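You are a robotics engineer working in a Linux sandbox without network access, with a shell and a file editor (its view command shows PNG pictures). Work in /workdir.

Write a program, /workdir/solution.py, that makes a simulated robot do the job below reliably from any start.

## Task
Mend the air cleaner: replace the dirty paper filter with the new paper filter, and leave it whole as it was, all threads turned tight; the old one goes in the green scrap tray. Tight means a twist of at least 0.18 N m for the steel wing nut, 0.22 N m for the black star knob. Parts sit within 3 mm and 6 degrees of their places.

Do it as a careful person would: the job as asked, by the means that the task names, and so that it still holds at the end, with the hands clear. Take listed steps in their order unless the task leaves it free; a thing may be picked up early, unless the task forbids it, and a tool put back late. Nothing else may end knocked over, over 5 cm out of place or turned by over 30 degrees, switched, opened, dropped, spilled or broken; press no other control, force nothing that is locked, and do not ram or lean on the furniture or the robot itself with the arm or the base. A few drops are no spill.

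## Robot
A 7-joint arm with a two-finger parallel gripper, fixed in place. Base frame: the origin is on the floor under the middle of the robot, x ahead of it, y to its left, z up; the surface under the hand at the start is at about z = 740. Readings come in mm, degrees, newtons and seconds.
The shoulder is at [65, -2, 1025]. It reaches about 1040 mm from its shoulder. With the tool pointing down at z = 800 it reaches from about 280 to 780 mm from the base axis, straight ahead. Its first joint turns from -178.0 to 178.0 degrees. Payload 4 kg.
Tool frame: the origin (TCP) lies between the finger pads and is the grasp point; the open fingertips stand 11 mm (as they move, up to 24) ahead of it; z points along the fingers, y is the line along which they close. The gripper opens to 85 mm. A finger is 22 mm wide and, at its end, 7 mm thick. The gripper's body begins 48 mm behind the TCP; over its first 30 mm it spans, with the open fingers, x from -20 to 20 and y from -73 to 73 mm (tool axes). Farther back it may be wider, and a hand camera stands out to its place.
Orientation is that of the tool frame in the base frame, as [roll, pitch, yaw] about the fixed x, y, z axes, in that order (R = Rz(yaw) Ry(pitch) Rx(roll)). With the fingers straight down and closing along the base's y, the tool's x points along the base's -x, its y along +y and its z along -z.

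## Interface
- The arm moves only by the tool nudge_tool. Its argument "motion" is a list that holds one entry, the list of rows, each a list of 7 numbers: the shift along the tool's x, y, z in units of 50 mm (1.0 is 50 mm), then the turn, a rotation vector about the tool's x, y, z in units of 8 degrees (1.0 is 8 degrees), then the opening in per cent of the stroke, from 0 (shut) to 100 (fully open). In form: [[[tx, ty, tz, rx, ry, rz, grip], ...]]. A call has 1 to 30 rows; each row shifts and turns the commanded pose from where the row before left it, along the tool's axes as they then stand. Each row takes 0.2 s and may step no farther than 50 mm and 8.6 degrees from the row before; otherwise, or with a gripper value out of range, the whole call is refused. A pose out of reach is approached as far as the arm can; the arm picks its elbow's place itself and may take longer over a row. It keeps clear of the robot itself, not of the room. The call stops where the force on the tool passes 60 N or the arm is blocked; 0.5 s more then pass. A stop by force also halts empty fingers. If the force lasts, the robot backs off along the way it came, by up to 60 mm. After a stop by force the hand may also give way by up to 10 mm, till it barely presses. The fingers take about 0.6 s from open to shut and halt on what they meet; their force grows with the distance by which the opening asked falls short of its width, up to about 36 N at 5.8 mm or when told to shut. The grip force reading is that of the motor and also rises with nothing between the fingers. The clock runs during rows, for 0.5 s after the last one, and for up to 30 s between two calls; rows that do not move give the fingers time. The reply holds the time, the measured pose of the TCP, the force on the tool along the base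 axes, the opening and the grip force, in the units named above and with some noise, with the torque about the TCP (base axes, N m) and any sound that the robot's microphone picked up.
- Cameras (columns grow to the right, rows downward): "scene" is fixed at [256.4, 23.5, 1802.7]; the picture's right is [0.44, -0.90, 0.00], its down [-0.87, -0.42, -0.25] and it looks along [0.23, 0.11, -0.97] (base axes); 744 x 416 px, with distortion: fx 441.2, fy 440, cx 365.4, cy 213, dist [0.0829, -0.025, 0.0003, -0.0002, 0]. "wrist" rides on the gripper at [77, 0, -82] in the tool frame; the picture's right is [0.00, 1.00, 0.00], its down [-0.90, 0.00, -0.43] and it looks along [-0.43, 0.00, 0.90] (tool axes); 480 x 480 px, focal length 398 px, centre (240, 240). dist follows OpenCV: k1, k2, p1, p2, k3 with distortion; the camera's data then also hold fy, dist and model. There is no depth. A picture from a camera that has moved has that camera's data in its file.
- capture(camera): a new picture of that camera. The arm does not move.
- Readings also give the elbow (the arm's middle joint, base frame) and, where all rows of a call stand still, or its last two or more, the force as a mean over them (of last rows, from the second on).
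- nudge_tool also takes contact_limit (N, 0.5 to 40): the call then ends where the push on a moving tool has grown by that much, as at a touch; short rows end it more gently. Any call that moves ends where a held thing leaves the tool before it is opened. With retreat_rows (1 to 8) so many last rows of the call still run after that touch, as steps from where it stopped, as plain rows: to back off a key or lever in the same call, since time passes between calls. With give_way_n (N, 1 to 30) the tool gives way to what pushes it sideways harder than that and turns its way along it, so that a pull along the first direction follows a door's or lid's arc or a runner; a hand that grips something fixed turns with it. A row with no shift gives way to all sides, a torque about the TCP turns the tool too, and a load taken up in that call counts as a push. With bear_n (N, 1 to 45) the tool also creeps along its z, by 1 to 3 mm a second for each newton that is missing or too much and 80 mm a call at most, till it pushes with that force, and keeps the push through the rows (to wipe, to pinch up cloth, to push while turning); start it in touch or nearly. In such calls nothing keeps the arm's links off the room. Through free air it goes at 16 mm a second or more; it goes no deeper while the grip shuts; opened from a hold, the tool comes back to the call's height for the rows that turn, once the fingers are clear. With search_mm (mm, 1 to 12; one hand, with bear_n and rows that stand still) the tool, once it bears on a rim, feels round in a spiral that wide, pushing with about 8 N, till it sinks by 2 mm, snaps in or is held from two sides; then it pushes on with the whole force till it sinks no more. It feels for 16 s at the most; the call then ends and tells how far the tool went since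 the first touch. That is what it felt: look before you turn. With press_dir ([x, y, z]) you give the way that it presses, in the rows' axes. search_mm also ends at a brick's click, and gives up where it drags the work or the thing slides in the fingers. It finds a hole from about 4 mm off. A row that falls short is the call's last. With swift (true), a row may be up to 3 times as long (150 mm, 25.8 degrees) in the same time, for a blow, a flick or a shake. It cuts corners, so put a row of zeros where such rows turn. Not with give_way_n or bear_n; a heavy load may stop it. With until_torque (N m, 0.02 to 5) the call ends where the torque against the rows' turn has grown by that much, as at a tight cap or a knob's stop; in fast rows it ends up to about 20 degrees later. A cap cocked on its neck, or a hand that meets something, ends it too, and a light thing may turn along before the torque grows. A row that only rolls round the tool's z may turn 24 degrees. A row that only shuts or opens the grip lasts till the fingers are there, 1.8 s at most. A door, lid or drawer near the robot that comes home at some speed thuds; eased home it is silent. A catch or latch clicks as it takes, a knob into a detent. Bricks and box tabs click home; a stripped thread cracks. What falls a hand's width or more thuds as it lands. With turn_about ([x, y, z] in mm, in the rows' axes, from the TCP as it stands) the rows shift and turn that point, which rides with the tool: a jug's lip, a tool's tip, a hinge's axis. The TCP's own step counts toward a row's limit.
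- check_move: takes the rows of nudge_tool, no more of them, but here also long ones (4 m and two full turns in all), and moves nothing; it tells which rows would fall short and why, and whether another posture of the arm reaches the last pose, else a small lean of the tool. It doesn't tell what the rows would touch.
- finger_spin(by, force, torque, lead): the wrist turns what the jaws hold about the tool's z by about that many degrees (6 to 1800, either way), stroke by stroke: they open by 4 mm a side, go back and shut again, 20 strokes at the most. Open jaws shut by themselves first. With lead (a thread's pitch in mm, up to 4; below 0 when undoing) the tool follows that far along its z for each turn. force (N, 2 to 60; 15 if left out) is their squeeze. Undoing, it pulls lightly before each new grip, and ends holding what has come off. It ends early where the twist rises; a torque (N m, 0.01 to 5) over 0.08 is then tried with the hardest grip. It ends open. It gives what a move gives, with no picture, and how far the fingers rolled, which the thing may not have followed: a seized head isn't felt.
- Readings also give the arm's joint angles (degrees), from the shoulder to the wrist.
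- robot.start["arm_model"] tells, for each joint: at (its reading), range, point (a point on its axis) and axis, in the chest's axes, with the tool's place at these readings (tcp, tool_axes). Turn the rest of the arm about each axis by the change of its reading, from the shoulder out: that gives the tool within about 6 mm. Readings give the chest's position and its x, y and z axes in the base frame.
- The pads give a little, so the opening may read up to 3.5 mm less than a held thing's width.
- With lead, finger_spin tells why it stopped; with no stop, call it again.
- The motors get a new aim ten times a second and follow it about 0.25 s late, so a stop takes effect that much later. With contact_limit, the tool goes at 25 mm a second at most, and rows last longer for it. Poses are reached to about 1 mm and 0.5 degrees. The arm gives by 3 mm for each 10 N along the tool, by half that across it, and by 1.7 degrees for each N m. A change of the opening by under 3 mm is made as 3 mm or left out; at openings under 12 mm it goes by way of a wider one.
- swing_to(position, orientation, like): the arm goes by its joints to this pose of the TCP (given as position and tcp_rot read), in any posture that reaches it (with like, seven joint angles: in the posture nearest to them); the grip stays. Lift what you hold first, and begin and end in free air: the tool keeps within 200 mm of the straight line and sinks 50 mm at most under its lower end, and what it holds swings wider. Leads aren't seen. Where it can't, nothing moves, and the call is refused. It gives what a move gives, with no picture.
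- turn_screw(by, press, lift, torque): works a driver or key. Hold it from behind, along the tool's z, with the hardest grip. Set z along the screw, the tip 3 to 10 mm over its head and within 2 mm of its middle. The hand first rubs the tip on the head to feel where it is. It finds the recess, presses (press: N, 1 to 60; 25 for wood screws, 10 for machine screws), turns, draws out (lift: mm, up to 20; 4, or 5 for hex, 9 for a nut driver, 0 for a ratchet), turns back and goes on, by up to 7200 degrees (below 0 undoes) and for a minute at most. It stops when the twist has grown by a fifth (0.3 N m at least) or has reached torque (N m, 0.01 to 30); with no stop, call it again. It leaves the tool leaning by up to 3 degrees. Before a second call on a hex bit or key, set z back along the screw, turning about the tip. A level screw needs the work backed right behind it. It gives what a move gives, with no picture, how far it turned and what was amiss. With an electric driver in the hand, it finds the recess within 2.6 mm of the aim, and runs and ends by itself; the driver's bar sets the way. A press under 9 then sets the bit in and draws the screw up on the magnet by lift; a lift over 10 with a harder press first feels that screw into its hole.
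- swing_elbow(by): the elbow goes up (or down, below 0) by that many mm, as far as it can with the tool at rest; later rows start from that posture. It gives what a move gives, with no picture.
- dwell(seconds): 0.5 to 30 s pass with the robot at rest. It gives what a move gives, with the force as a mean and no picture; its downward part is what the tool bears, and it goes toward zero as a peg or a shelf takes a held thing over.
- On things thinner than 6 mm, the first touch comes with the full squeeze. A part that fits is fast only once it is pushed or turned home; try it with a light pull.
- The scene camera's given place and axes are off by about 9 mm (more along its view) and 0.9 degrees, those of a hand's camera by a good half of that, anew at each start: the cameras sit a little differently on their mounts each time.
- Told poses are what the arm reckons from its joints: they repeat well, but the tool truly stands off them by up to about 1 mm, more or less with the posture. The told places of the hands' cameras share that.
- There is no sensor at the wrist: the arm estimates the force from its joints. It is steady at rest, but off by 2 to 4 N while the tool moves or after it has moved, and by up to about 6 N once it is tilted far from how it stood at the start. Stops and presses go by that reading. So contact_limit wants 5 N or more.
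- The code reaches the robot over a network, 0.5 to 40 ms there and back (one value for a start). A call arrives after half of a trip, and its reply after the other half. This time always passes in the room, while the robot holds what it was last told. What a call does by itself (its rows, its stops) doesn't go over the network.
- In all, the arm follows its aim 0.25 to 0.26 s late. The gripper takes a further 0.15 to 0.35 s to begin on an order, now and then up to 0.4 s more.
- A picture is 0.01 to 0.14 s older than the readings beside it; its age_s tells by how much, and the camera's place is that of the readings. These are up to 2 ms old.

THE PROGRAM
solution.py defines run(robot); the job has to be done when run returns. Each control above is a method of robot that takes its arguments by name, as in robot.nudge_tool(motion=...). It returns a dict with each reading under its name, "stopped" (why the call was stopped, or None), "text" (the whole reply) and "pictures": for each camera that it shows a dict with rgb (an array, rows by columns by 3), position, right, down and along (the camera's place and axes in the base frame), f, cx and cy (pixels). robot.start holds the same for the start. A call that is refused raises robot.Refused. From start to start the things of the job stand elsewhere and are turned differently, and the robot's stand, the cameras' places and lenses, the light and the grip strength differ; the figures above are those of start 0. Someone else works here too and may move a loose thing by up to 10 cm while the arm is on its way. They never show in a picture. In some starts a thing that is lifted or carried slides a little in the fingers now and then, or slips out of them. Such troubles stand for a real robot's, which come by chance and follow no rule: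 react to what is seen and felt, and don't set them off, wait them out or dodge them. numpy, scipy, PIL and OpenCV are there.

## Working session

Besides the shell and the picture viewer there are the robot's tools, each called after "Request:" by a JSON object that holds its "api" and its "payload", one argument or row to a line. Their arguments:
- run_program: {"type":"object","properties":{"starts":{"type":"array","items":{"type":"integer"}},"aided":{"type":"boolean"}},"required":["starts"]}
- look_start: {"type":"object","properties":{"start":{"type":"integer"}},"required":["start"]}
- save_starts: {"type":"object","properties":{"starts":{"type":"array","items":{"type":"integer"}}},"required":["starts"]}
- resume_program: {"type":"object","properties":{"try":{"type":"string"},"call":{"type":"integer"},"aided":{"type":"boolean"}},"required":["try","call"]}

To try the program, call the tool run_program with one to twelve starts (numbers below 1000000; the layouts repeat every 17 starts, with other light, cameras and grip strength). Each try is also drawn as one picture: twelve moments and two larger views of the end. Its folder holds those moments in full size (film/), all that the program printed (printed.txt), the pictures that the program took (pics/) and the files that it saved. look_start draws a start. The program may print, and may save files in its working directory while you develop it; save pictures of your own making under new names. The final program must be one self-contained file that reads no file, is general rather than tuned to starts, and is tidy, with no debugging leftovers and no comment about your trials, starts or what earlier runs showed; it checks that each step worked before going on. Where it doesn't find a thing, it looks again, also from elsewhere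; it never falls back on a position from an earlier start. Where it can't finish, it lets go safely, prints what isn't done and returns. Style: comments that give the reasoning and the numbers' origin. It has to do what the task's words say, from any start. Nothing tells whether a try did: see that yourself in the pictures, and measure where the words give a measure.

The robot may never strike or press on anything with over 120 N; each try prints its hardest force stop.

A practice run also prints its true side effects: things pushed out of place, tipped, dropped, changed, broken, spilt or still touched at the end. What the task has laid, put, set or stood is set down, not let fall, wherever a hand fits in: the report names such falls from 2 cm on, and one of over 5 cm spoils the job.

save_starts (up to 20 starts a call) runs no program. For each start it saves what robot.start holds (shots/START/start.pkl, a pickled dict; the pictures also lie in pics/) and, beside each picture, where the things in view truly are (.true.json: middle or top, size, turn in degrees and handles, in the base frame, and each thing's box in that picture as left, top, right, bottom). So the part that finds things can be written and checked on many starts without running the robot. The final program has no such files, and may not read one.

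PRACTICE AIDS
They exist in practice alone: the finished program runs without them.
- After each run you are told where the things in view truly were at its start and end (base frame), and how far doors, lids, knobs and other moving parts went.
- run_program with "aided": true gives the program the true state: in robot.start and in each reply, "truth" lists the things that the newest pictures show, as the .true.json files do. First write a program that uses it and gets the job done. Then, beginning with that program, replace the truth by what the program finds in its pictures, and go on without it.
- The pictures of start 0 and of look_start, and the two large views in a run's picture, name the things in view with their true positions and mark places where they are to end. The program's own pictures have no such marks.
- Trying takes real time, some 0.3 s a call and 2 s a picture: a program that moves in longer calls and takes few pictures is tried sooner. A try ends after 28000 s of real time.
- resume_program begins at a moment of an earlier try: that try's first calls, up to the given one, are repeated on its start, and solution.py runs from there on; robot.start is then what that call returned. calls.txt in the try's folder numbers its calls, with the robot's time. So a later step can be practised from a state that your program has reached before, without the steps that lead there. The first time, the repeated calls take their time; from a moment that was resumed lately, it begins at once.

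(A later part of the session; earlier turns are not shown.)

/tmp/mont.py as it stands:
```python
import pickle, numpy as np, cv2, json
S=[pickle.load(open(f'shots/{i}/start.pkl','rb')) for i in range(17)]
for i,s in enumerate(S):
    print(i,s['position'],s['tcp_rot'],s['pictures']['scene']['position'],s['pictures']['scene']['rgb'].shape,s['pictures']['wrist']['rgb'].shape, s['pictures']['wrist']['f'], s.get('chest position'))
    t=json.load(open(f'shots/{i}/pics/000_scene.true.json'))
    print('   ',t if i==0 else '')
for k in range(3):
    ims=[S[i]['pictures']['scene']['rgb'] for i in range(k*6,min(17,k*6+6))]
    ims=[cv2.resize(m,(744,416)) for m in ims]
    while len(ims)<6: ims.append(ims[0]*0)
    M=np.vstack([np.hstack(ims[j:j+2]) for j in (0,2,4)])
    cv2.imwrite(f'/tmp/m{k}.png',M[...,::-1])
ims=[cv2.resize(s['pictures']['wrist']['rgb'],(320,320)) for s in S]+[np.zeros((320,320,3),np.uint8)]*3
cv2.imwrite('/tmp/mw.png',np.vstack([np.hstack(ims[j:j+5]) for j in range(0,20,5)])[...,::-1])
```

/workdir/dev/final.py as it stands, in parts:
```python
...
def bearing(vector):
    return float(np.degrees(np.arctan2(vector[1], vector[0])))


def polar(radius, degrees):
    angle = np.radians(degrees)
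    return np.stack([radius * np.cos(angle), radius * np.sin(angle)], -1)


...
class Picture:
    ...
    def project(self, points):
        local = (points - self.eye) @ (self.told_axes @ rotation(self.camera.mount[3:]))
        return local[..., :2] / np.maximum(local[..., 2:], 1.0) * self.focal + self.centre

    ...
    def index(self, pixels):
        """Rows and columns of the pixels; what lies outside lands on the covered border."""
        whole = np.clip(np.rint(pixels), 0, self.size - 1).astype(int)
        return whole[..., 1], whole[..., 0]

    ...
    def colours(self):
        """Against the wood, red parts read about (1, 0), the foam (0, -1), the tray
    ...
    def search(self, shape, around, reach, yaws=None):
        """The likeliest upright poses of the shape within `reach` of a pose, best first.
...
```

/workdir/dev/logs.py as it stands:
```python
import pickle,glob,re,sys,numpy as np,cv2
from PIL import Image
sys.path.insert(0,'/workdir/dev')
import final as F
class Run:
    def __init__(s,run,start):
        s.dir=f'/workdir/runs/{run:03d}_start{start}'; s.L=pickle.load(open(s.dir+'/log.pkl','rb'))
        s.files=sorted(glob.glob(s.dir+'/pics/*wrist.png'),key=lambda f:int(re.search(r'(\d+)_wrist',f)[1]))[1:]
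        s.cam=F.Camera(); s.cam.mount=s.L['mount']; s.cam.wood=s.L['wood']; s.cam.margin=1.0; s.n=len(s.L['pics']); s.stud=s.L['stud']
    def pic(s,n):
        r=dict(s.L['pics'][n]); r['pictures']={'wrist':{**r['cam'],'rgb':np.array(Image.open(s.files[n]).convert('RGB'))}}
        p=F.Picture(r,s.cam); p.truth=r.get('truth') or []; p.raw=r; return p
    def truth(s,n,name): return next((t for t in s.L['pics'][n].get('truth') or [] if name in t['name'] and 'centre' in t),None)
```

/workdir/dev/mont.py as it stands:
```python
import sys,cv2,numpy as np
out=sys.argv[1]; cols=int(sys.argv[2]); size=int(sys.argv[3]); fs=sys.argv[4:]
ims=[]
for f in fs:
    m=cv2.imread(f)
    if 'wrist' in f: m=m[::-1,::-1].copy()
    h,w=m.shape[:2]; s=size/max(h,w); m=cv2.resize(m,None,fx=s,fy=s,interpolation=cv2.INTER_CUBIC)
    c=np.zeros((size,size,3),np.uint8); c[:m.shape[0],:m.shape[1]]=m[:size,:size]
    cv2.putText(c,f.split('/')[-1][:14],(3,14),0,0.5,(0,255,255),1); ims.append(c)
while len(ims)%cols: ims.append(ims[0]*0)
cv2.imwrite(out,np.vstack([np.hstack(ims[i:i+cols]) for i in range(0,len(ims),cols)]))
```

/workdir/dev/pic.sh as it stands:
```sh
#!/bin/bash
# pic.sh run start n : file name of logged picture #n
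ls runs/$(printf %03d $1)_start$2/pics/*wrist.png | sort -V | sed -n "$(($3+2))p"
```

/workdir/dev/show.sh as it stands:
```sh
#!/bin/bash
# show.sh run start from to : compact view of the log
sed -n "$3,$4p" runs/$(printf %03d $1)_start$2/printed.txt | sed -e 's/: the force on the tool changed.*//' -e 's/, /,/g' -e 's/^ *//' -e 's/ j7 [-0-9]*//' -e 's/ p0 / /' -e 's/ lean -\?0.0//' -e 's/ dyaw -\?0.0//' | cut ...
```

```bash
cd /workdir/dev; cat > t_lab.py <<'EOF'
from logs import *
rows=[]
for s in (0,4,1):
    R=Run(18,s); foot=R.stud+50*F.UP
    angles=np.arange(90.,270,0.25); zs=np.arange(70,20,-0.5)
    wall=foot+np.array([np.c_[F.polar(36.2,angles),0*angles+z] for z in zs])
    for n in range(7,11):
        p=R.pic(n); w=p.index(p.project(wall)); b=F.bearing(p.eye-foot)%360
        if abs(b-180)>100: continue
        im=p.rgb[w].copy(); inv=~p.covered[w]&(np.cos(np.radians(angles-b))>0.64)
        im2=np.where(p.colours['red'][w][...,None],[200,0,0],[255,255,255])*np.where(inv,1,.4)[...,None]
        rows.append(np.hstack([im,im2]).astype(np.uint8)); print(s,n,round(b))
im=np.vstack(rows); im[:,360]=[0,255,0]; im[:,360+720]=[0,255,0]
Image.fromarray(im).save('/workdir/pics/lab.png')
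EOF
python t_lab.py
```

```text
0 7 248
0 10 158
4 7 236
4 10 146
1 7 239
1 10 149
```

View /workdir/pics/lab.png

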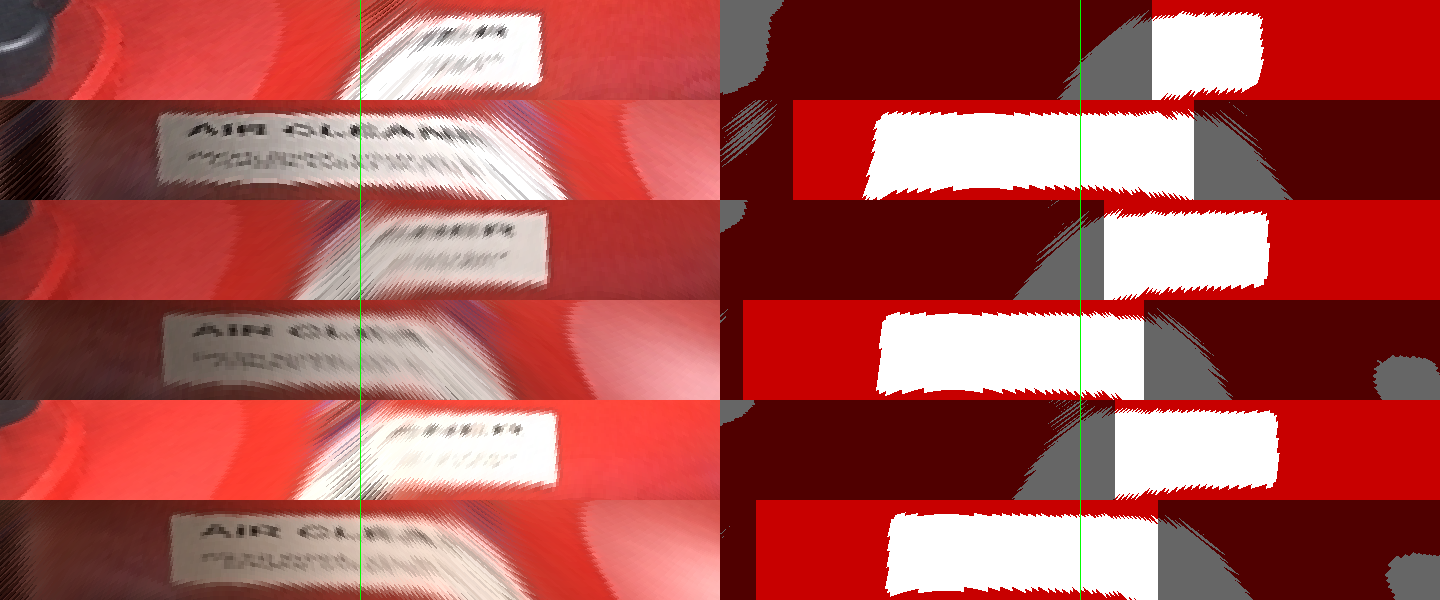

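Request:
{"api": "run_program", "payload": {
  "starts": [7,10],
  "aided": true
}}

```text
start 7: the program ran to its end; ended at 1426 s after 762 calls; force stops 0; side effects: none; picture: runs/020_start7/film.png
truly, at the start (base frame, mm): new paper filter middle [377.0, 141.0, 768.0], turned 67.0 degrees; red filter cover middle [550.0, 110.0, 842.0], turned -90.0 degrees; black star knob middle [550.0, 110.0, 904.0], turned -90.0 degrees; scrap top [460.0, -127.0, 744.0], turned -116.0 degrees; green scrap tray middle [460.0, -127.0, 757.0], turned -116.0 degrees; yellow fuse middle [519.0, -407.0, 762.0], turned -90.0 degrees; yellow fuse middle [519.0, -449.0, 762.0], turned -90.0 degrees; blue fuse middle [581.0, -407.0, 762.0], turned -90.0 degrees; blue fuse middle [519.0, -491.0, 762.0], turned -90.0 degrees; green fuse middle [581.0, -449.0, 762.0], turned -90.0 degrees
truly, at the end (base frame, mm): red filter cover middle [551.0, 110.0, 842.0], turned -89.0 degrees; black star knob middle [550.0, 110.0, 904.0], turned -145.0 degrees; dirty paper filter middle [462.0, -126.0, 772.0], turned -121.0 degrees; scrap top [460.0, -127.0, 744.0], turned -116.0 degrees; air cleaner leaflet middle [826.0, 48.0, 873.0], turned -73.0 degrees
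0.15 w 45.6 0.1 j7 -21  n22 
  > locate scrap tray t=1424
    #140 find TRAY [461.9, -126.8, 739.8] yaw 63.6 dtool [0.11, 0.06, -0.0] dyaw 0.0 S 1.00 T [460.0, -127.0] z740.0 y-116.0 t0
  > locate dirty filter t=1424
    #141 find DIRTY [462.9, -125.9, 743.8] yaw 329.9 dtool [0.13, -0.14, 0.0] dyaw -0.0 S 0.89 T [462.0, -126.0] z744.0 y-121.0 t0
. [572.5, 121.3, 1139.2] y-166.6 p-25 e [0.3, -0.4, -0.6] -0.3 F [-2.2, -0.5, 0.0] Tz 0.1 w 45.6 0.1 j7 -19  n9 
The air cleaner is mended.
                                                                                                                                                                                                                                                                                                                                                                                                                                                                                                                                                                                                                                                                                                                                                                                                                                                                                                                                                                                                                                                                                                                                                                                                                                                                                                                                                                                                                                                                                                                                                                                                                                                                                                                                                                                                                                                                                                                                                                                        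                                                                                        
END 1426.4

start 10: the program ran to its end; ended at 1395 s after 750 calls; force stops 0; side effects: none; picture: runs/020_start10/film.png
truly, at the start (base frame, mm): new paper filter middle [793.0, 211.0, 768.0], turned 3.0 degrees; red filter cover middle [650.0, 210.0, 842.0], turned -90.0 degrees; black star knob middle [650.0, 210.0, 904.0], turned -90.0 degrees; scrap top [723.0, 41.0, 744.0], turned -96.0 degrees
truly, at the end (base frame, mm): red filter cover middle [651.0, 209.0, 842.0], turned -92.0 degrees; black star knob middle [650.0, 210.0, 904.0], turned 45.0 degrees; dirty paper filter middle [734.0, 41.0, 772.0], turned -106.0 degrees; scrap top [723.0, 41.0, 744.0], turned -96.0 degrees; green scrap tray middle [723.0, 41.0, 757.0], turned -96.0 degrees
, 0.4, -0.1] Tz 0.1 w 45.6 0.0 j7 1  n5 
  > locate scrap tray t=1392
    #132 find TRAY [723.9, 41.7, 739.6] yaw 84.4 dtool [0.1, 0.72, -0.0] dyaw -0.0 S 1.00 T [723.0, 41.0] z740.0 y-96.0 t0
  > locate dirty filter t=1392
    #133 find DIRTY [733.1, 41.5, 743.6] yaw 343.9 dtool [0.03, 0.1, -0.0] dyaw -0.0 S 0.83 T [734.0, 41.0] z744.0 y-106.0 t0
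. [573.0, 121.3, 1138.9] y-166.7 p-25 e [0.8, -0.3, -0.7] 0.1 F [0.7, -0.3, 1.6] Tz 0.29 w 45.6 0.0 j7 -0  n7 
The air cleaner is mended.
                                                                                                                                                                                                                                                                                                                                                                                                                                                                                                                                                                                                                                                                                                                                                                                                                                                                                                                                                                                                                                                                                                                                                                                                                                                                                                                                                                                                                                                                                                                                                                                                                                                                                                                                                                                                                                                                                                                                                                                                                                                                                
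END 1395.2
```

```bash
cd /workdir; cat > dev/sum.py <<'EOF'
import sys,re,glob
run=int(sys.argv[1]); only=sys.argv[2:]
for d in sorted(glob.glob(f'/workdir/runs/{run:03d}_start*'),key=lambda d:int(d.split('start')[1])):
    s=d.split('start')[1]
    if only and s not in only: continue
    L=open(d+'/printed.txt').read().split('\n'); out=[]; held=[]; lab=[]; tight=[]; seat=[]; slides=[]; low=[]; moved=[]; fmax=0
    for i,l in enumerate(L):
        t=l.strip()
        if 'went wrong' in l or l.startswith('Stopped') or 'Error' in l: out.append(f'[{i+1}] '+t[:150])
        if 'still_free False' in l: out.append(f'[{i+1}] '+t)
        if 'triangulate' in l: out.append(f'[{i+1}] '+t[:190])
        if re.search('thud|crack|click|passed its limit',l): out.append(f'[{i+1}] '+t[-110:])
        m=re.search(r'held (\[.*?\])',t)
        if m: held.append(eval(m[1]))
        if t.startswith('label'): lab.append(t.split()[1])
        if t=='< tighten True':
            e=lambda x: float(re.search(r'\] (-?[\d.]+) F',x)[1]); tz=lambda x: re.search(r'Tz (\S+)',x)[1]
            tight.append('%s,%s/%.1f'%(tz(L[i-2]) if 'Tz' in L[i-2] else '',tz(L[i-1]),e(L[i-1])-e(L[i+1])))
        if t.startswith('< sight'): seat.append(t.split()[2])
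        if t.startswith('> slide'):
            ind=len(l)-len(l.lstrip()); j=i+1; n=0
            while j<len(L) and len(L[j])-len(L[j].lstrip())>ind: n+='STOP' in L[j]; j+=1
            slides.append(n)
        m=re.search(r'#(\d+) find (\w+) .* dtool (\[.*?\]) .* S ([\d.]+)',t)
        if m and int(m[1])>10:
            if float(m[4])<0.55: low.append(f'#{m[1]}{m[2]}:{m[4]}')
            elif max(map(abs,eval(m[3])))>8: moved.append(f'#{m[1]}{m[2]}:{[round(x) for x in eval(m[3])[:2]]}')
        m=re.search(r'F (\[.*?\])',t)
        if m: fmax=max(fmax,sum(x*x for x in eval(m[1]))**.5)
    sh=['%.1f/%.1f'%(b[0]-a[0],b[2]-a[2]) for a,b in zip(held[::2],held[1::2])]
    end=[l for l in L if l.startswith(('The air','END'))]
    print(f'== {s}: {" ".join(end)} label {",".join(lab)} tight {" ".join(tight)} Fmax {fmax:.0f} slides {"".join(str(min(n,9)) for n in slides)} held {" ".join(sh)}')
    print('   seats',' '.join(x[:5] for x in seat),'low',' '.join(low[:8]),'moved',' '.join(moved))
    for o in out[:14]: print('   ',o)
EOF
python dev/sum.py 20; grep -n swung runs/020_start7/printed.txt; grep -n "> square_cover" runs/020_start7/printed.txt
```

```text
== 7: The air cleaner is mended. END 1426.4 label 179.5,181.0 tight 0.48,0.59/0.5 0.33,0.56/1.0 0.4,0.5/0.5 0.5,0.55/1.3 Fmax 8 slides 000000010001 held 0.0/0.0 -0.2/-0.0 -0.4/-0.2 0.2/0.3 -0.5/0.0
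   seats 153.7 49.82 119.4 105.8 53.33 50.28 50.53 53.53 105.7 120.5 49.91 153.8 low  moved #55TRAY:[9, 4] #59NEW:[8, 7]
    [831] To fit the star knob went wrong: it sits askew in the fingers.
    [851] #110 triangulate KNOB at [550.4, 110.0, 739.8] -> [561.1, 101.6, 915.2] mid [565.5, 105.5, 923.3] lean 36 way 41 S 0.19 1s T [621.0, -20.0] z740.0 y48.0 t0
    [861] #116 triangulate KNOB at [621.7, -21.7, 739.8] -> [621.9, -20.1, 765.9] mid [621.7, -19.9, 755.9] lean 179 way 139 S 0.93 7s T [621.0, -20.0] z740.0 y48.0 t0
    [870] To fit the star knob went wrong: the star knob could not be gripped where it lies.
    [885] #121 triangulate KNOB at [640.0, -12.9, 739.8] -> [636.7, -14.5, 739.8] mid [636.8, -14.7, 749.8] lean 2 way -56 S 0.89 7s T [636.0, -15.0] z740.0 y51.0 t0
== 10: The air cleaner is mended. END 1395.2 label 179.5,336.0,179.0 tight 0.64,0.76/1.0 0.44,0.49/0.7 Fmax 5 slides 000000000001 held -0.1/0.2 0.2/-0.8 -0.4/0.5 -0.4/0.2 0.5/40.8
   seats 153.2 49.98 120.0 106.2 53.53 50.44 51.23 53.75 106.2 120.2 49.92 49.79 49.91 154.2 low  moved #55TRAY:[4, 11] #57TRAY:[-9, -2]
    [779] To fit the cover went wrong: it slipped from the fingers.
    [804] #97 triangulate COVER at [473.9, 128.9, 739.6] -> [471.0, 128.7, 739.3] mid [471.2, 128.7, 791.3] lean 0 way -11 S 0.83 38s T [472.0, 128.0] z740.0 y-90.0 t0
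4:    swung [12.8, 13.2, -1.2, 74.1, 0.4, 92.8, -0.4] 8.9 [-0.5, 0.5, 0.1] None
570:      swung [3.7, 31.1, -14.3, 81.6, 7.8, 68.3, -6.4] 693.6 [-0.2, -0.2, 0.4] None
774:      swung [-11.7, 36.8, -42.6, 81.0, 25.4, 71.9, 121.6] 977.9 [0.1, -0.1, -0.4] None
1023:  swung [-23.5, 54.4, -80.7, 80.4, 53.4, 88.1, 99.4] 1419.0 [-0.2, 0.3, -0.1] None
803:  > square_cover t=1018
```

View /workdir/runs/020_start10/film.png

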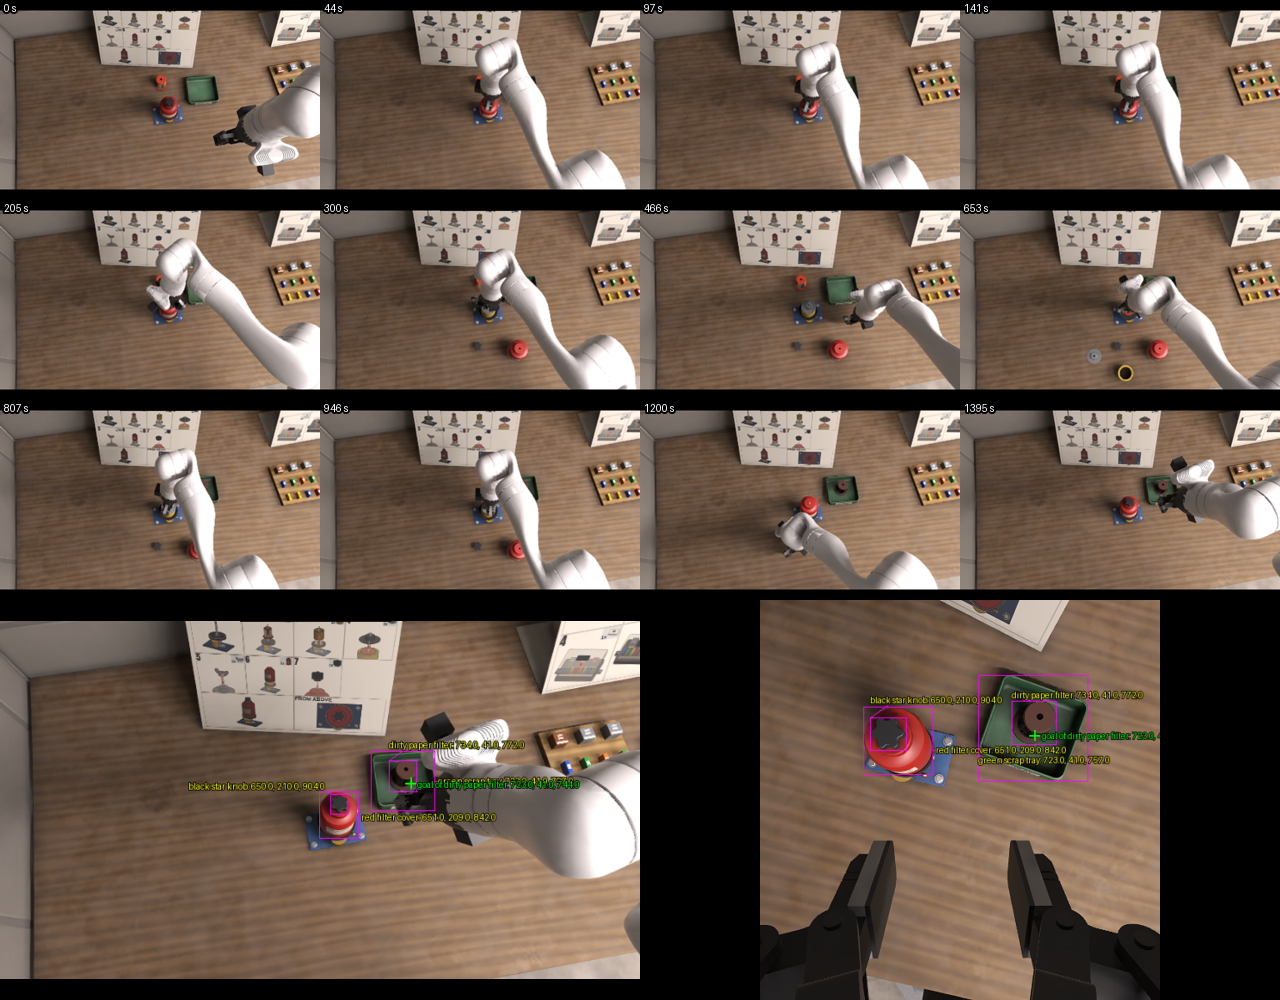

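```bash
cd /workdir; dev/show.sh 20 7 812 872 | cut -c1-175; echo; dev/show.sh 20 10 768 803 | cut -c1-175; grep -n "find TRAY" runs/020_start{7,10}/printed.txt | cut -d: -f3- | cut -c1-150; python dev/mont.py pics/m.png 4 480 $(dev/pic.sh 20 7 108) $(dev/pic.sh 20 7 109) $(dev/pic.sh 20 7 55) $(dev/pic.sh 20 10 55)
```

```text
. [550.2,109.6,929.4] y-302.3 e [-0.2,-0.5,-0.4] -0.1 F [-2.4,-0.4,-0.6] Tz 0.07 w 46.5 0.0  n1 
. [550.5,110.1,961.3] y-302.3 e [0.1,0.0,0.9] -0.1 F [-0.8,-0.1,-1.8] Tz 0.07 w 46.5 0.0  n2 
. [620.7,-20.0,959.6] y-182.0 e [-0.2,-0.2,-0.8] 0.1 F [-2.0,-1.2,-1.0] Tz 0.0 w 46.5 0.0  n16 
> locate star knob t=1037
#105 find KNOB [621.3,-19.5,739.8] yaw 358.2 dtool [0.34,-0.39,-0.0] dyaw 0.3 S 0.83 T [621.0,-20.0] z740.0 y-122.0 t0
. [621.8,-19.4,960.3] y-181.8 e [0.5,0.0,-0.1] 0.2 F [-0.9,-0.9,-1.9] Tz 0.02 w 46.5 0.0  n1 
. [621.4,-19.4,814.5] y-181.8 e [0.1,0.0,-0.0] 0.2 F [-0.5,-1.0,-2.4] Tz 0.12 w 46.5 0.1  n30 co=6.0 
. [621.3,-19.2,803.9] y-181.8 e [-0.0,0.2,-0.9] 0.2 F [-0.5,-0.2,-1.9] Tz 0.07 w 46.5 0.1  n2 co=6.0 
> locate star knob t=1045
#106 find KNOB [620.9,-19.8,739.8] yaw 57.6 dtool [-0.37,0.35,0.0] dyaw 59.4 S 0.91 T [621.0,-20.0] z740.0 y-122.0 t0
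. [620.5,-19.7,804.3] y-182.4 e [-0.4,0.1,-0.5] 0.3 F [-0.2,-0.1,-1.6] Tz 0.0 w 46.5 0.1  n1 
. [620.7,-19.6,791.8] y-182.4 e [-0.2,0.2,-0.0] 0.3 F [-0.8,0.0,-0.5] Tz 0.01 w 46.5 0.0  n3 co=6.0 
. [620.3,-20.1,767.4] y-182.4 e [-0.6,-0.3,-0.4] 0.3 F [-1.8,-0.9,-0.5] Tz 0.05 w 46.5 0.0  n8 co=6.0 
#107 find KNOB [621.1,-20.1,739.8] yaw 58.0 dtool [0.16,0.3,0.0] dyaw 0.4 S 0.89 T [621.0,-20.0] z740.0 y-122.0 t0
. [620.8,-19.9,767.6] y-182.4 e [-0.1,-0.1,-0.2] 0.3 F [-1.0,-1.6,-1.0] Tz 0.04 w 29.4 35.2  n1 
#108 held [0.74,0.19,7.44] H[0.2,0.1,17.6] t0 y-122.0
. [620.4,-20.0,960.6] y-182.4 e [-0.5,-0.2,0.2] 0.3 F [-1.8,0.4,-1.7] Tz 0.06 w 29.4 34.3 H[-0.4,-0.0,17.6] t0 y-122.0 n8 
. [550.4,110.1,960.2] y-12.3 p-0 e [-0.2,0.1,-0.2] 0.0 F [-0.8,-1.0,-2.1] Tz 0.1 w 29.1 34.7 H[-0.6,0.0,16.2] t0 y48.0 n22 
#109 held None H[-0.6,0.0,16.2] t0 y48.0
To fit the star knob went wrong: it sits askew in the fingers.
> recover star knob t=1058
> unload t=1058
. [550.3,110.0,952.1] y-12.3 p-0 e [-0.3,-0.0,-0.3] -0.1 F [-0.7,-0.8,-1.5] Tz 0.14 w 29.1 35.0 H[-0.7,0.2,16.1] t0 y48.0 n4 co=6.0 
. [619.4,-20.4,952.6] y-12.3 p-0 e [-0.6,-0.4,0.2] -0.2 F [-0.6,0.4,-2.3] Tz 0.13 w 29.1 34.8 H[-0.7,-0.5,15.6] t0 y48.0 n30 co=6.0 
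. [620.1,-19.8,892.6] y-12.3 p-0 e [0.1,0.2,-0.2] -0.2 F [-0.6,-1.7,0.2] Tz 0.02 w 29.1 34.4 H[-0.9,-0.0,15.6] t0 y48.0 n30 co=6.0 
. [619.8,-20.1,833.1] y-12.3 p-0 e [-0.2,-0.1,-0.2] -0.2 F [-1.3,-0.6,-2.2] Tz 0.04 w 29.1 34.9 H[-1.1,0.4,16.1] t0 y48.0 n30 co=6.0 
. [619.7,-19.9,773.3] y-12.3 p-0 e [-0.3,0.1,-0.4] -0.1 F [-0.8,-0.7,-2.2] Tz 0.15 w 29.1 34.9 H[-1.3,0.2,16.3] t0 y48.0 n30 co=6.0 
. [620.2,-19.9,765.9] y-12.3 p-0 e [0.2,0.1,0.1] -0.1 F [-0.4,-2.0,0.7] Tz 0.19 w 29.1 35.2 H[-0.8,0.1,15.9] t0 y48.0 n4 co=6.0 
. [620.0,-19.8,765.9] y-12.3 p-0 e [0.0,0.2,-0.0] -0.1 F [-0.4,-2.1,0.7] Tz 0.19 w 29.1 34.6 H[-1.0,0.0,15.9] t0 y48.0 n1 
. [619.8,-19.8,765.8] y-12.3 p-0 e [-0.2,0.2,-0.1] -0.1 F [-0.7,-2.0,-0.2] Tz 0.18 w 84.9 0.2 H[-1.2,0.1,15.8] t0 y48.0 n1 
. [619.9,-20.4,884.3] y-12.3 p-0 e [-0.1,-0.4,0.0] -0.1 F [-0.6,-0.4,-1.4] Tz 0.0 w 84.9 0.1  n30 co=6.0 
. [620.0,-19.9,995.3] y-12.3 p-0 e [0.0,0.1,0.5] -0.1 F [-0.3,-0.5,-1.5] Tz 0.07 w 84.9 0.0  n28 co=6.0 
. [620.1,-19.9,994.7] y-12.3 p-0 e [0.1,0.1,-0.1] -0.1 F [-0.2,-0.5,-1.6] Tz 0.07 w 84.9 0.0  n1 
> hunt star knob  t=1103
. [550.1,110.1,960.8] y-167.3 e [-0.4,0.0,0.4] 0.0 F [-0.2,-0.8,-1.0] Tz 0.04 w 84.9 0.1  n20 
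. [550.4,110.1,960.4] y-32.3 e [-0.1,0.0,-0.0] 0.0 F [-0.7,0.2,-1.4] Tz -0.01 w 84.9 0.0  n17 
. [550.3,110.0,960.1] y-122.3 e [-0.2,-0.1,-0.3] -0.2 F [-1.5,-1.2,-1.2] Tz 0.0 w 84.9 0.1  n12 
. [550.7,109.5,960.6] y-212.3 e [0.2,-0.6,0.2] 0.0 F [-0.3,-0.1,-1.4] Tz 0.11 w 84.9 0.1  n12 
. [550.4,110.1,960.4] y-302.3 e [-0.1,0.0,-0.0] -0.2 F [0.8,1.0,-0.9] Tz -0.01 w 84.9 0.0  n12 
#110 triangulate KNOB at [550.4,110.0,739.8] -> [561.1,101.6,915.2] mid [565.5,105.5,923.3] lean 36 way 41 S 0.19 1s T [621.0,-20.0] z740.0 y48.0 t0
. [495.8,99.1,1140.4] y-167.2 p-25 e [0.4,-0.0,0.6] 0.0 F [-0.3,0.2,-2.6] Tz -0.25 w 84.9 0.1  n18 
#114 strays [[622.0,-22.0],[816.0,72.0],[717.0,123.0]]
. [558.5,-18.6,1139.6] y-182.0 p-25 e [0.4,-0.7,-0.2] 0.2 F [-1.6,-1.5,-1.0] Tz 0.12 w 84.9 0.1  n4 
#115 strays [[853.0,-176.0],[623.0,-20.0],[816.0,72.0],[715.0,120.0],[891.0,232.0],[727.0,259.0]]
. [621.8,-21.9,959.9] y-182.2 e [0.1,-0.2,-0.5] -0.0 F [-1.3,0.1,-1.3] Tz -0.09 w 84.9 0.0  n5 
. [622.2,-21.7,959.9] y-47.2 e [0.5,-0.0,-0.5] 0.1 F [-0.9,-0.8,-1.9] Tz 0.18 w 84.9 0.1  n17 
. [621.6,-21.5,960.4] y-137.2 e [-0.1,0.2,-0.0] -0.0 F [-0.7,0.2,-2.1] Tz -0.01 w 84.9 0.1  n12 
. [621.8,-21.2,960.2] y-227.2 e [0.1,0.5,-0.2] -0.0 F [-1.1,0.4,-0.3] Tz 0.08 w 84.9 0.1  n12 
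. [621.6,-21.8,960.1] y-317.2 e [-0.1,-0.1,-0.3] -0.2 F [-0.7,-0.3,-1.5] Tz -0.03 w 84.9 0.1  n12 
#116 triangulate KNOB at [621.7,-21.7,739.8] -> [621.9,-20.1,765.9] mid [621.7,-19.9,755.9] lean 179 way 139 S 0.93 7s T [621.0,-20.0] z740.0 y48.0 t0
> right star knob  t=1141
. [621.7,-21.8,960.4] y-317.2 e [-0.0,-0.1,-0.0] -0.0 F [-0.7,-0.2,-1.9] Tz -0.02 w 84.9 0.1  n1 
. [600.9,-26.8,960.6] y-161.4 p-50 e [-0.2,-0.0,0.2] 0.3 F [-2.1,0.4,-2.9] Tz -0.16 w 84.9 0.0  n21 
. [601.2,-26.7,811.6] y-161.4 p-50 e [0.1,0.1,0.5] 0.2 F [-1.7,-0.4,-1.8] Tz 0.0 w 84.9 0.1  n30 co=6.0 
. [601.1,-26.5,806.3] y-161.4 p-50 e [-0.0,0.3,0.2] 0.1 F [-1.2,0.5,-1.7] Tz 0.0 w 84.9 0.1  n1 co=6.0 
. [601.0,-26.6,771.1] y-161.4 p-50 e [-0.1,0.2,-0.0] 0.1 F [-1.0,0.5,-2.4] Tz -0.13 w 84.9 0.1  n18 co=6.0 
. [601.0,-26.6,771.1] y-161.4 p-50 e [-0.1,0.2,-0.0] 0.1 F [-3.0,0.7,-2.0] Tz -0.24 w 0.0 26.9  n1 
. [601.0,-26.7,771.2] y-161.4 p-50 e [-0.1,0.1,0.1] 0.1 F [-3.0,0.6,-2.0] Tz -0.25 w 46.5 0.1  n1 
To fit the star knob went wrong: the star knob could not be gripped where it lies.
> recover star knob t=1169
> unload t=1169

. [470.3,130.2,960.0] y-167.5 e [0.4,0.2,-0.2] 0.1 F [-0.1,0.1,0.7] Tz 0.18 w 85.1 0.1  n1 
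. [470.4,129.9,889.1] y-167.5 e [0.5,-0.1,0.5] 0.1 F [0.7,0.3,0.9] Tz 0.16 w 85.1 0.1  n15 co=6.0 
> locate cover t=979
#93 find COVER [470.0,130.0,739.6] yaw 177.5 dtool [0.08,-0.03,0.0] S 0.97 T [470.0,130.0] z740.0 y-92.0 t0
. [470.4,129.9,889.0] y-167.5 e [0.4,-0.1,0.4] 0.1 F [0.8,0.4,0.9] Tz 0.16 w 85.1 0.1  n1 
. [470.2,130.0,875.7] y-167.5 e [0.2,-0.0,0.1] 0.1 F [-0.2,-0.3,0.7] Tz 0.22 w 85.1 0.1  n3 co=6.0 
. [470.4,130.6,812.1] y-167.5 e [0.4,0.6,0.5] 0.1 F [0.6,0.2,0.5] Tz 0.14 w 85.1 0.0  n22 co=6.0 
#94 find COVER [469.9,130.2,739.6] yaw 177.5 dtool [-0.11,-0.19,-0.0] S 0.85 T [470.0,130.0] z740.0 y-92.0 t0
. [470.4,130.6,812.2] y-167.5 e [0.4,0.6,0.6] 0.1 F [0.7,0.0,0.0] Tz 0.11 w 71.2 30.9  n1 
#95 held [-0.42,-0.43,-31.57] H[-0.6,0.6,20.2] t0 y-92.0
. [470.8,130.4,909.4] y-167.5 e [0.0,0.0,0.0] 0.0 F [0.2,-0.2,0.3] Tz -0.09 w 20.3 0.1 H[0.1,0.8,117.4] t0 y-89.0 n8 STOP in row 5: the held thing left the tool; the commanded
To fit the cover went wrong: it slipped from the fingers.
> recover cover t=989
> unload t=989
. [470.8,130.6,969.0] y-167.5 e [-0.0,0.2,0.2] -0.0 F [0.1,-0.7,-0.2] Tz 0.11 w 0.0 25.3 H[0.4,1.2,177.0] t0 y-89.0 n30 co=6.0 
. [470.8,130.1,1028.6] y-167.5 e [-0.0,-0.3,0.3] 0.1 F [0.8,-0.5,0.7] Tz 0.06 w 0.0 25.3 H[0.6,1.0,236.6] t0 y-89.0 n30 co=6.0 
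. [470.8,130.4,1036.3] y-167.5 e [-0.0,0.0,0.1] 0.1 F [0.4,0.2,-0.5] Tz 0.03 w 0.0 24.9 H[0.5,1.3,244.3] t0 y-89.0 n4 co=6.0 
. [470.7,130.3,1036.1] y-167.5 e [0.7,0.3,-0.1] 0.1 F [0.4,0.1,-0.5] Tz 0.03 w 0.0 25.3 H[0.7,1.2,244.1] t0 y-89.0 n1 co=6.0 
. [469.7,129.7,976.8] y-167.5 e [-0.3,-0.3,0.3] 0.1 F [0.0,0.6,0.1] Tz 0.02 w 0.0 24.9 H[1.7,0.6,184.8] t0 y-89.0 n30 co=6.0 
. [469.9,130.0,916.5] y-167.5 e [-0.1,-0.0,-0.3] -0.0 F [0.3,0.1,-0.2] Tz 0.22 w 0.0 25.0 H[1.3,0.7,124.5] t0 y-89.0 n30 co=6.0 
. [470.3,130.6,867.8] y-167.5 e [0.3,0.6,0.0] -0.0 F [0.2,1.0,1.4] Tz 0.11 w 0.0 25.5 H[0.7,1.0,75.8] t0 y-89.0 n30 co=6.0 STOP in row 27
. [470.3,130.5,867.8] y-167.5 e [0.3,0.5,0.0] -0.0 F [0.5,0.4,1.0] Tz 0.08 w 0.0 24.9 H[0.7,0.9,75.8] t0 y-89.0 n30 co=6.0 STOP in row 3
. [470.3,130.5,867.8] y-167.5 e [0.3,0.5,0.0] -0.0 F [0.5,0.3,1.1] Tz 0.08 w 0.0 25.4 H[0.7,0.9,75.8] t0 y-89.0 n1 
. [470.2,130.3,867.5] y-167.5 e [0.2,0.3,-0.3] 0.1 F [1.0,0.8,0.9] Tz 0.0 w 85.1 0.0 H[1.4,2.9,75.5] t0 y-90.0 n1 
. [470.0,130.0,987.3] y-167.5 e [0.0,-0.0,0.6] 0.1 F [-0.5,0.6,0.5] Tz 0.0 w 85.1 0.0  n30 co=6.0 
. [470.0,130.0,994.6] y-167.5 e [0.0,-0.0,0.0] 0.1 F [0.1,-0.4,1.1] Tz -0.04 w 85.1 0.0  n2 co=6.0 
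. [469.9,129.9,994.3] y-167.5 e [-0.1,-0.1,-0.3] 0.1 F [0.2,-0.4,1.0] Tz -0.04 w 85.1 0.1  n1 
> hunt cover  t=1036
swung [11.7,19.6,-7.7,92.5,2.5,68.1,-7.3] 1036.4 [0.0,0.4,0.3] None
. [423.7,117.3,1139.9] y-162.1 p-25 e [-0.0,-0.0,0.3] -0.1 F [-0.2,-0.8,1.1] Tz 0.07 w 85.1 0.0  n4 
#96 strays [[474.0,129.0],[280.0,360.0]]
. [474.2,129.3,1001.4] y-162.7 e [0.3,0.4,-0.6] 0.1 F [0.9,-0.4,0.1] Tz 0.18 w 85.1 0.0  n4 
. [474.5,129.3,1001.7] y-27.7 e [0.6,0.4,-0.3] 0.0 F [0.8,0.0,0.6] Tz -0.01 w 85.1 0.0  n17 
. [474.3,129.1,1002.6] y-117.7 e [0.4,0.2,0.6] -0.2 F [1.2,0.8,0.4] Tz 0.04 w 85.1 0.0  n12 
. [474.5,128.6,1002.3] y-207.7 e [0.6,-0.3,0.3] -0.3 F [0.1,0.5,0.4] Tz 0.29 w 85.1 0.1  n12 
. [474.3,129.3,1001.6] y-297.7 e [0.4,0.4,-0.4] 0.0 F [-0.3,0.5,0.3] Tz 0.26 w 85.1 0.1  n12 
      #0 find TRAY [607.3, 129.3, 740.0] yaw 0.0 dtool [0.0, 0.0, 0.0] dyaw 0.0 S 0.00 
      #1 find TRAY [454.8, -119.9, 740.0] yaw 63.8 dtool [-139.31, -38.16, -64.9] dyaw 63.8 S 1.00 T [460.0, -127.0] z740.0 y-116.0 t0
      #2 find TRAY [445.9, 431.9, 740.0] yaw 0.0 dtool [0.0, 0.0, 0.0] dyaw 0.0 S 0.00 
    #55 find TRAY [463.0, -126.5, 739.8] yaw 63.6 dtool [8.84, 3.91, 4.11] dyaw -0.2 S 0.82 T [460.0, -127.0] z740.0 y-116.0 t0
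    #57 find TRAY [461.9, -126.7, 739.8] yaw 63.6 dtool [-0.98, 0.54, 0.0] dyaw -0.0 S 1.00 T [460.0, -127.0] z740.0 y-116.0 t0
    #140 find TRAY [461.9, -126.8, 739.8] yaw 63.6 dtool [0.11, 0.06, -0.0] dyaw 0.0 S 1.00 T [460.0, -127.0] z740.0 y-116.0 t0
      #0 find TRAY [728.0, 51.7, 740.0] yaw 83.8 dtool [89.86, 104.39, 41.51] dyaw 83.8 S 1.00 T [723.0, 41.0] z740.0 y-96.0 t0
      #1 find TRAY [730.8, 30.4, 740.0] yaw 84.1 dtool [42.04, -281.18, 18.53] dyaw 84.1 S 0.69 
      #2 find TRAY [444.5, 432.8, 740.0] yaw 0.0 dtool [0.0, 0.0, 0.0] dyaw 0.0 S 0.00 
    #55 find TRAY [733.3, 41.2, 739.6] yaw 84.4 dtool [4.13, 10.88, 1.91] dyaw 0.6 S 0.83 T [723.0, 41.0] z740.0 y-96.0 t0
    #57 find TRAY [723.8, 42.5, 739.6] yaw 84.4 dtool [-9.46, -1.82, -0.0] dyaw 0.0 S 1.00 T [723.0, 41.0] z740.0 y-96.0 t0
    #132 find TRAY [723.9, 41.7, 739.6] yaw 84.4 dtool [0.1, 0.72, -0.0] dyaw -0.0 S 1.00 T [723.0, 41.0] z740.0 y-96.0 t0
```

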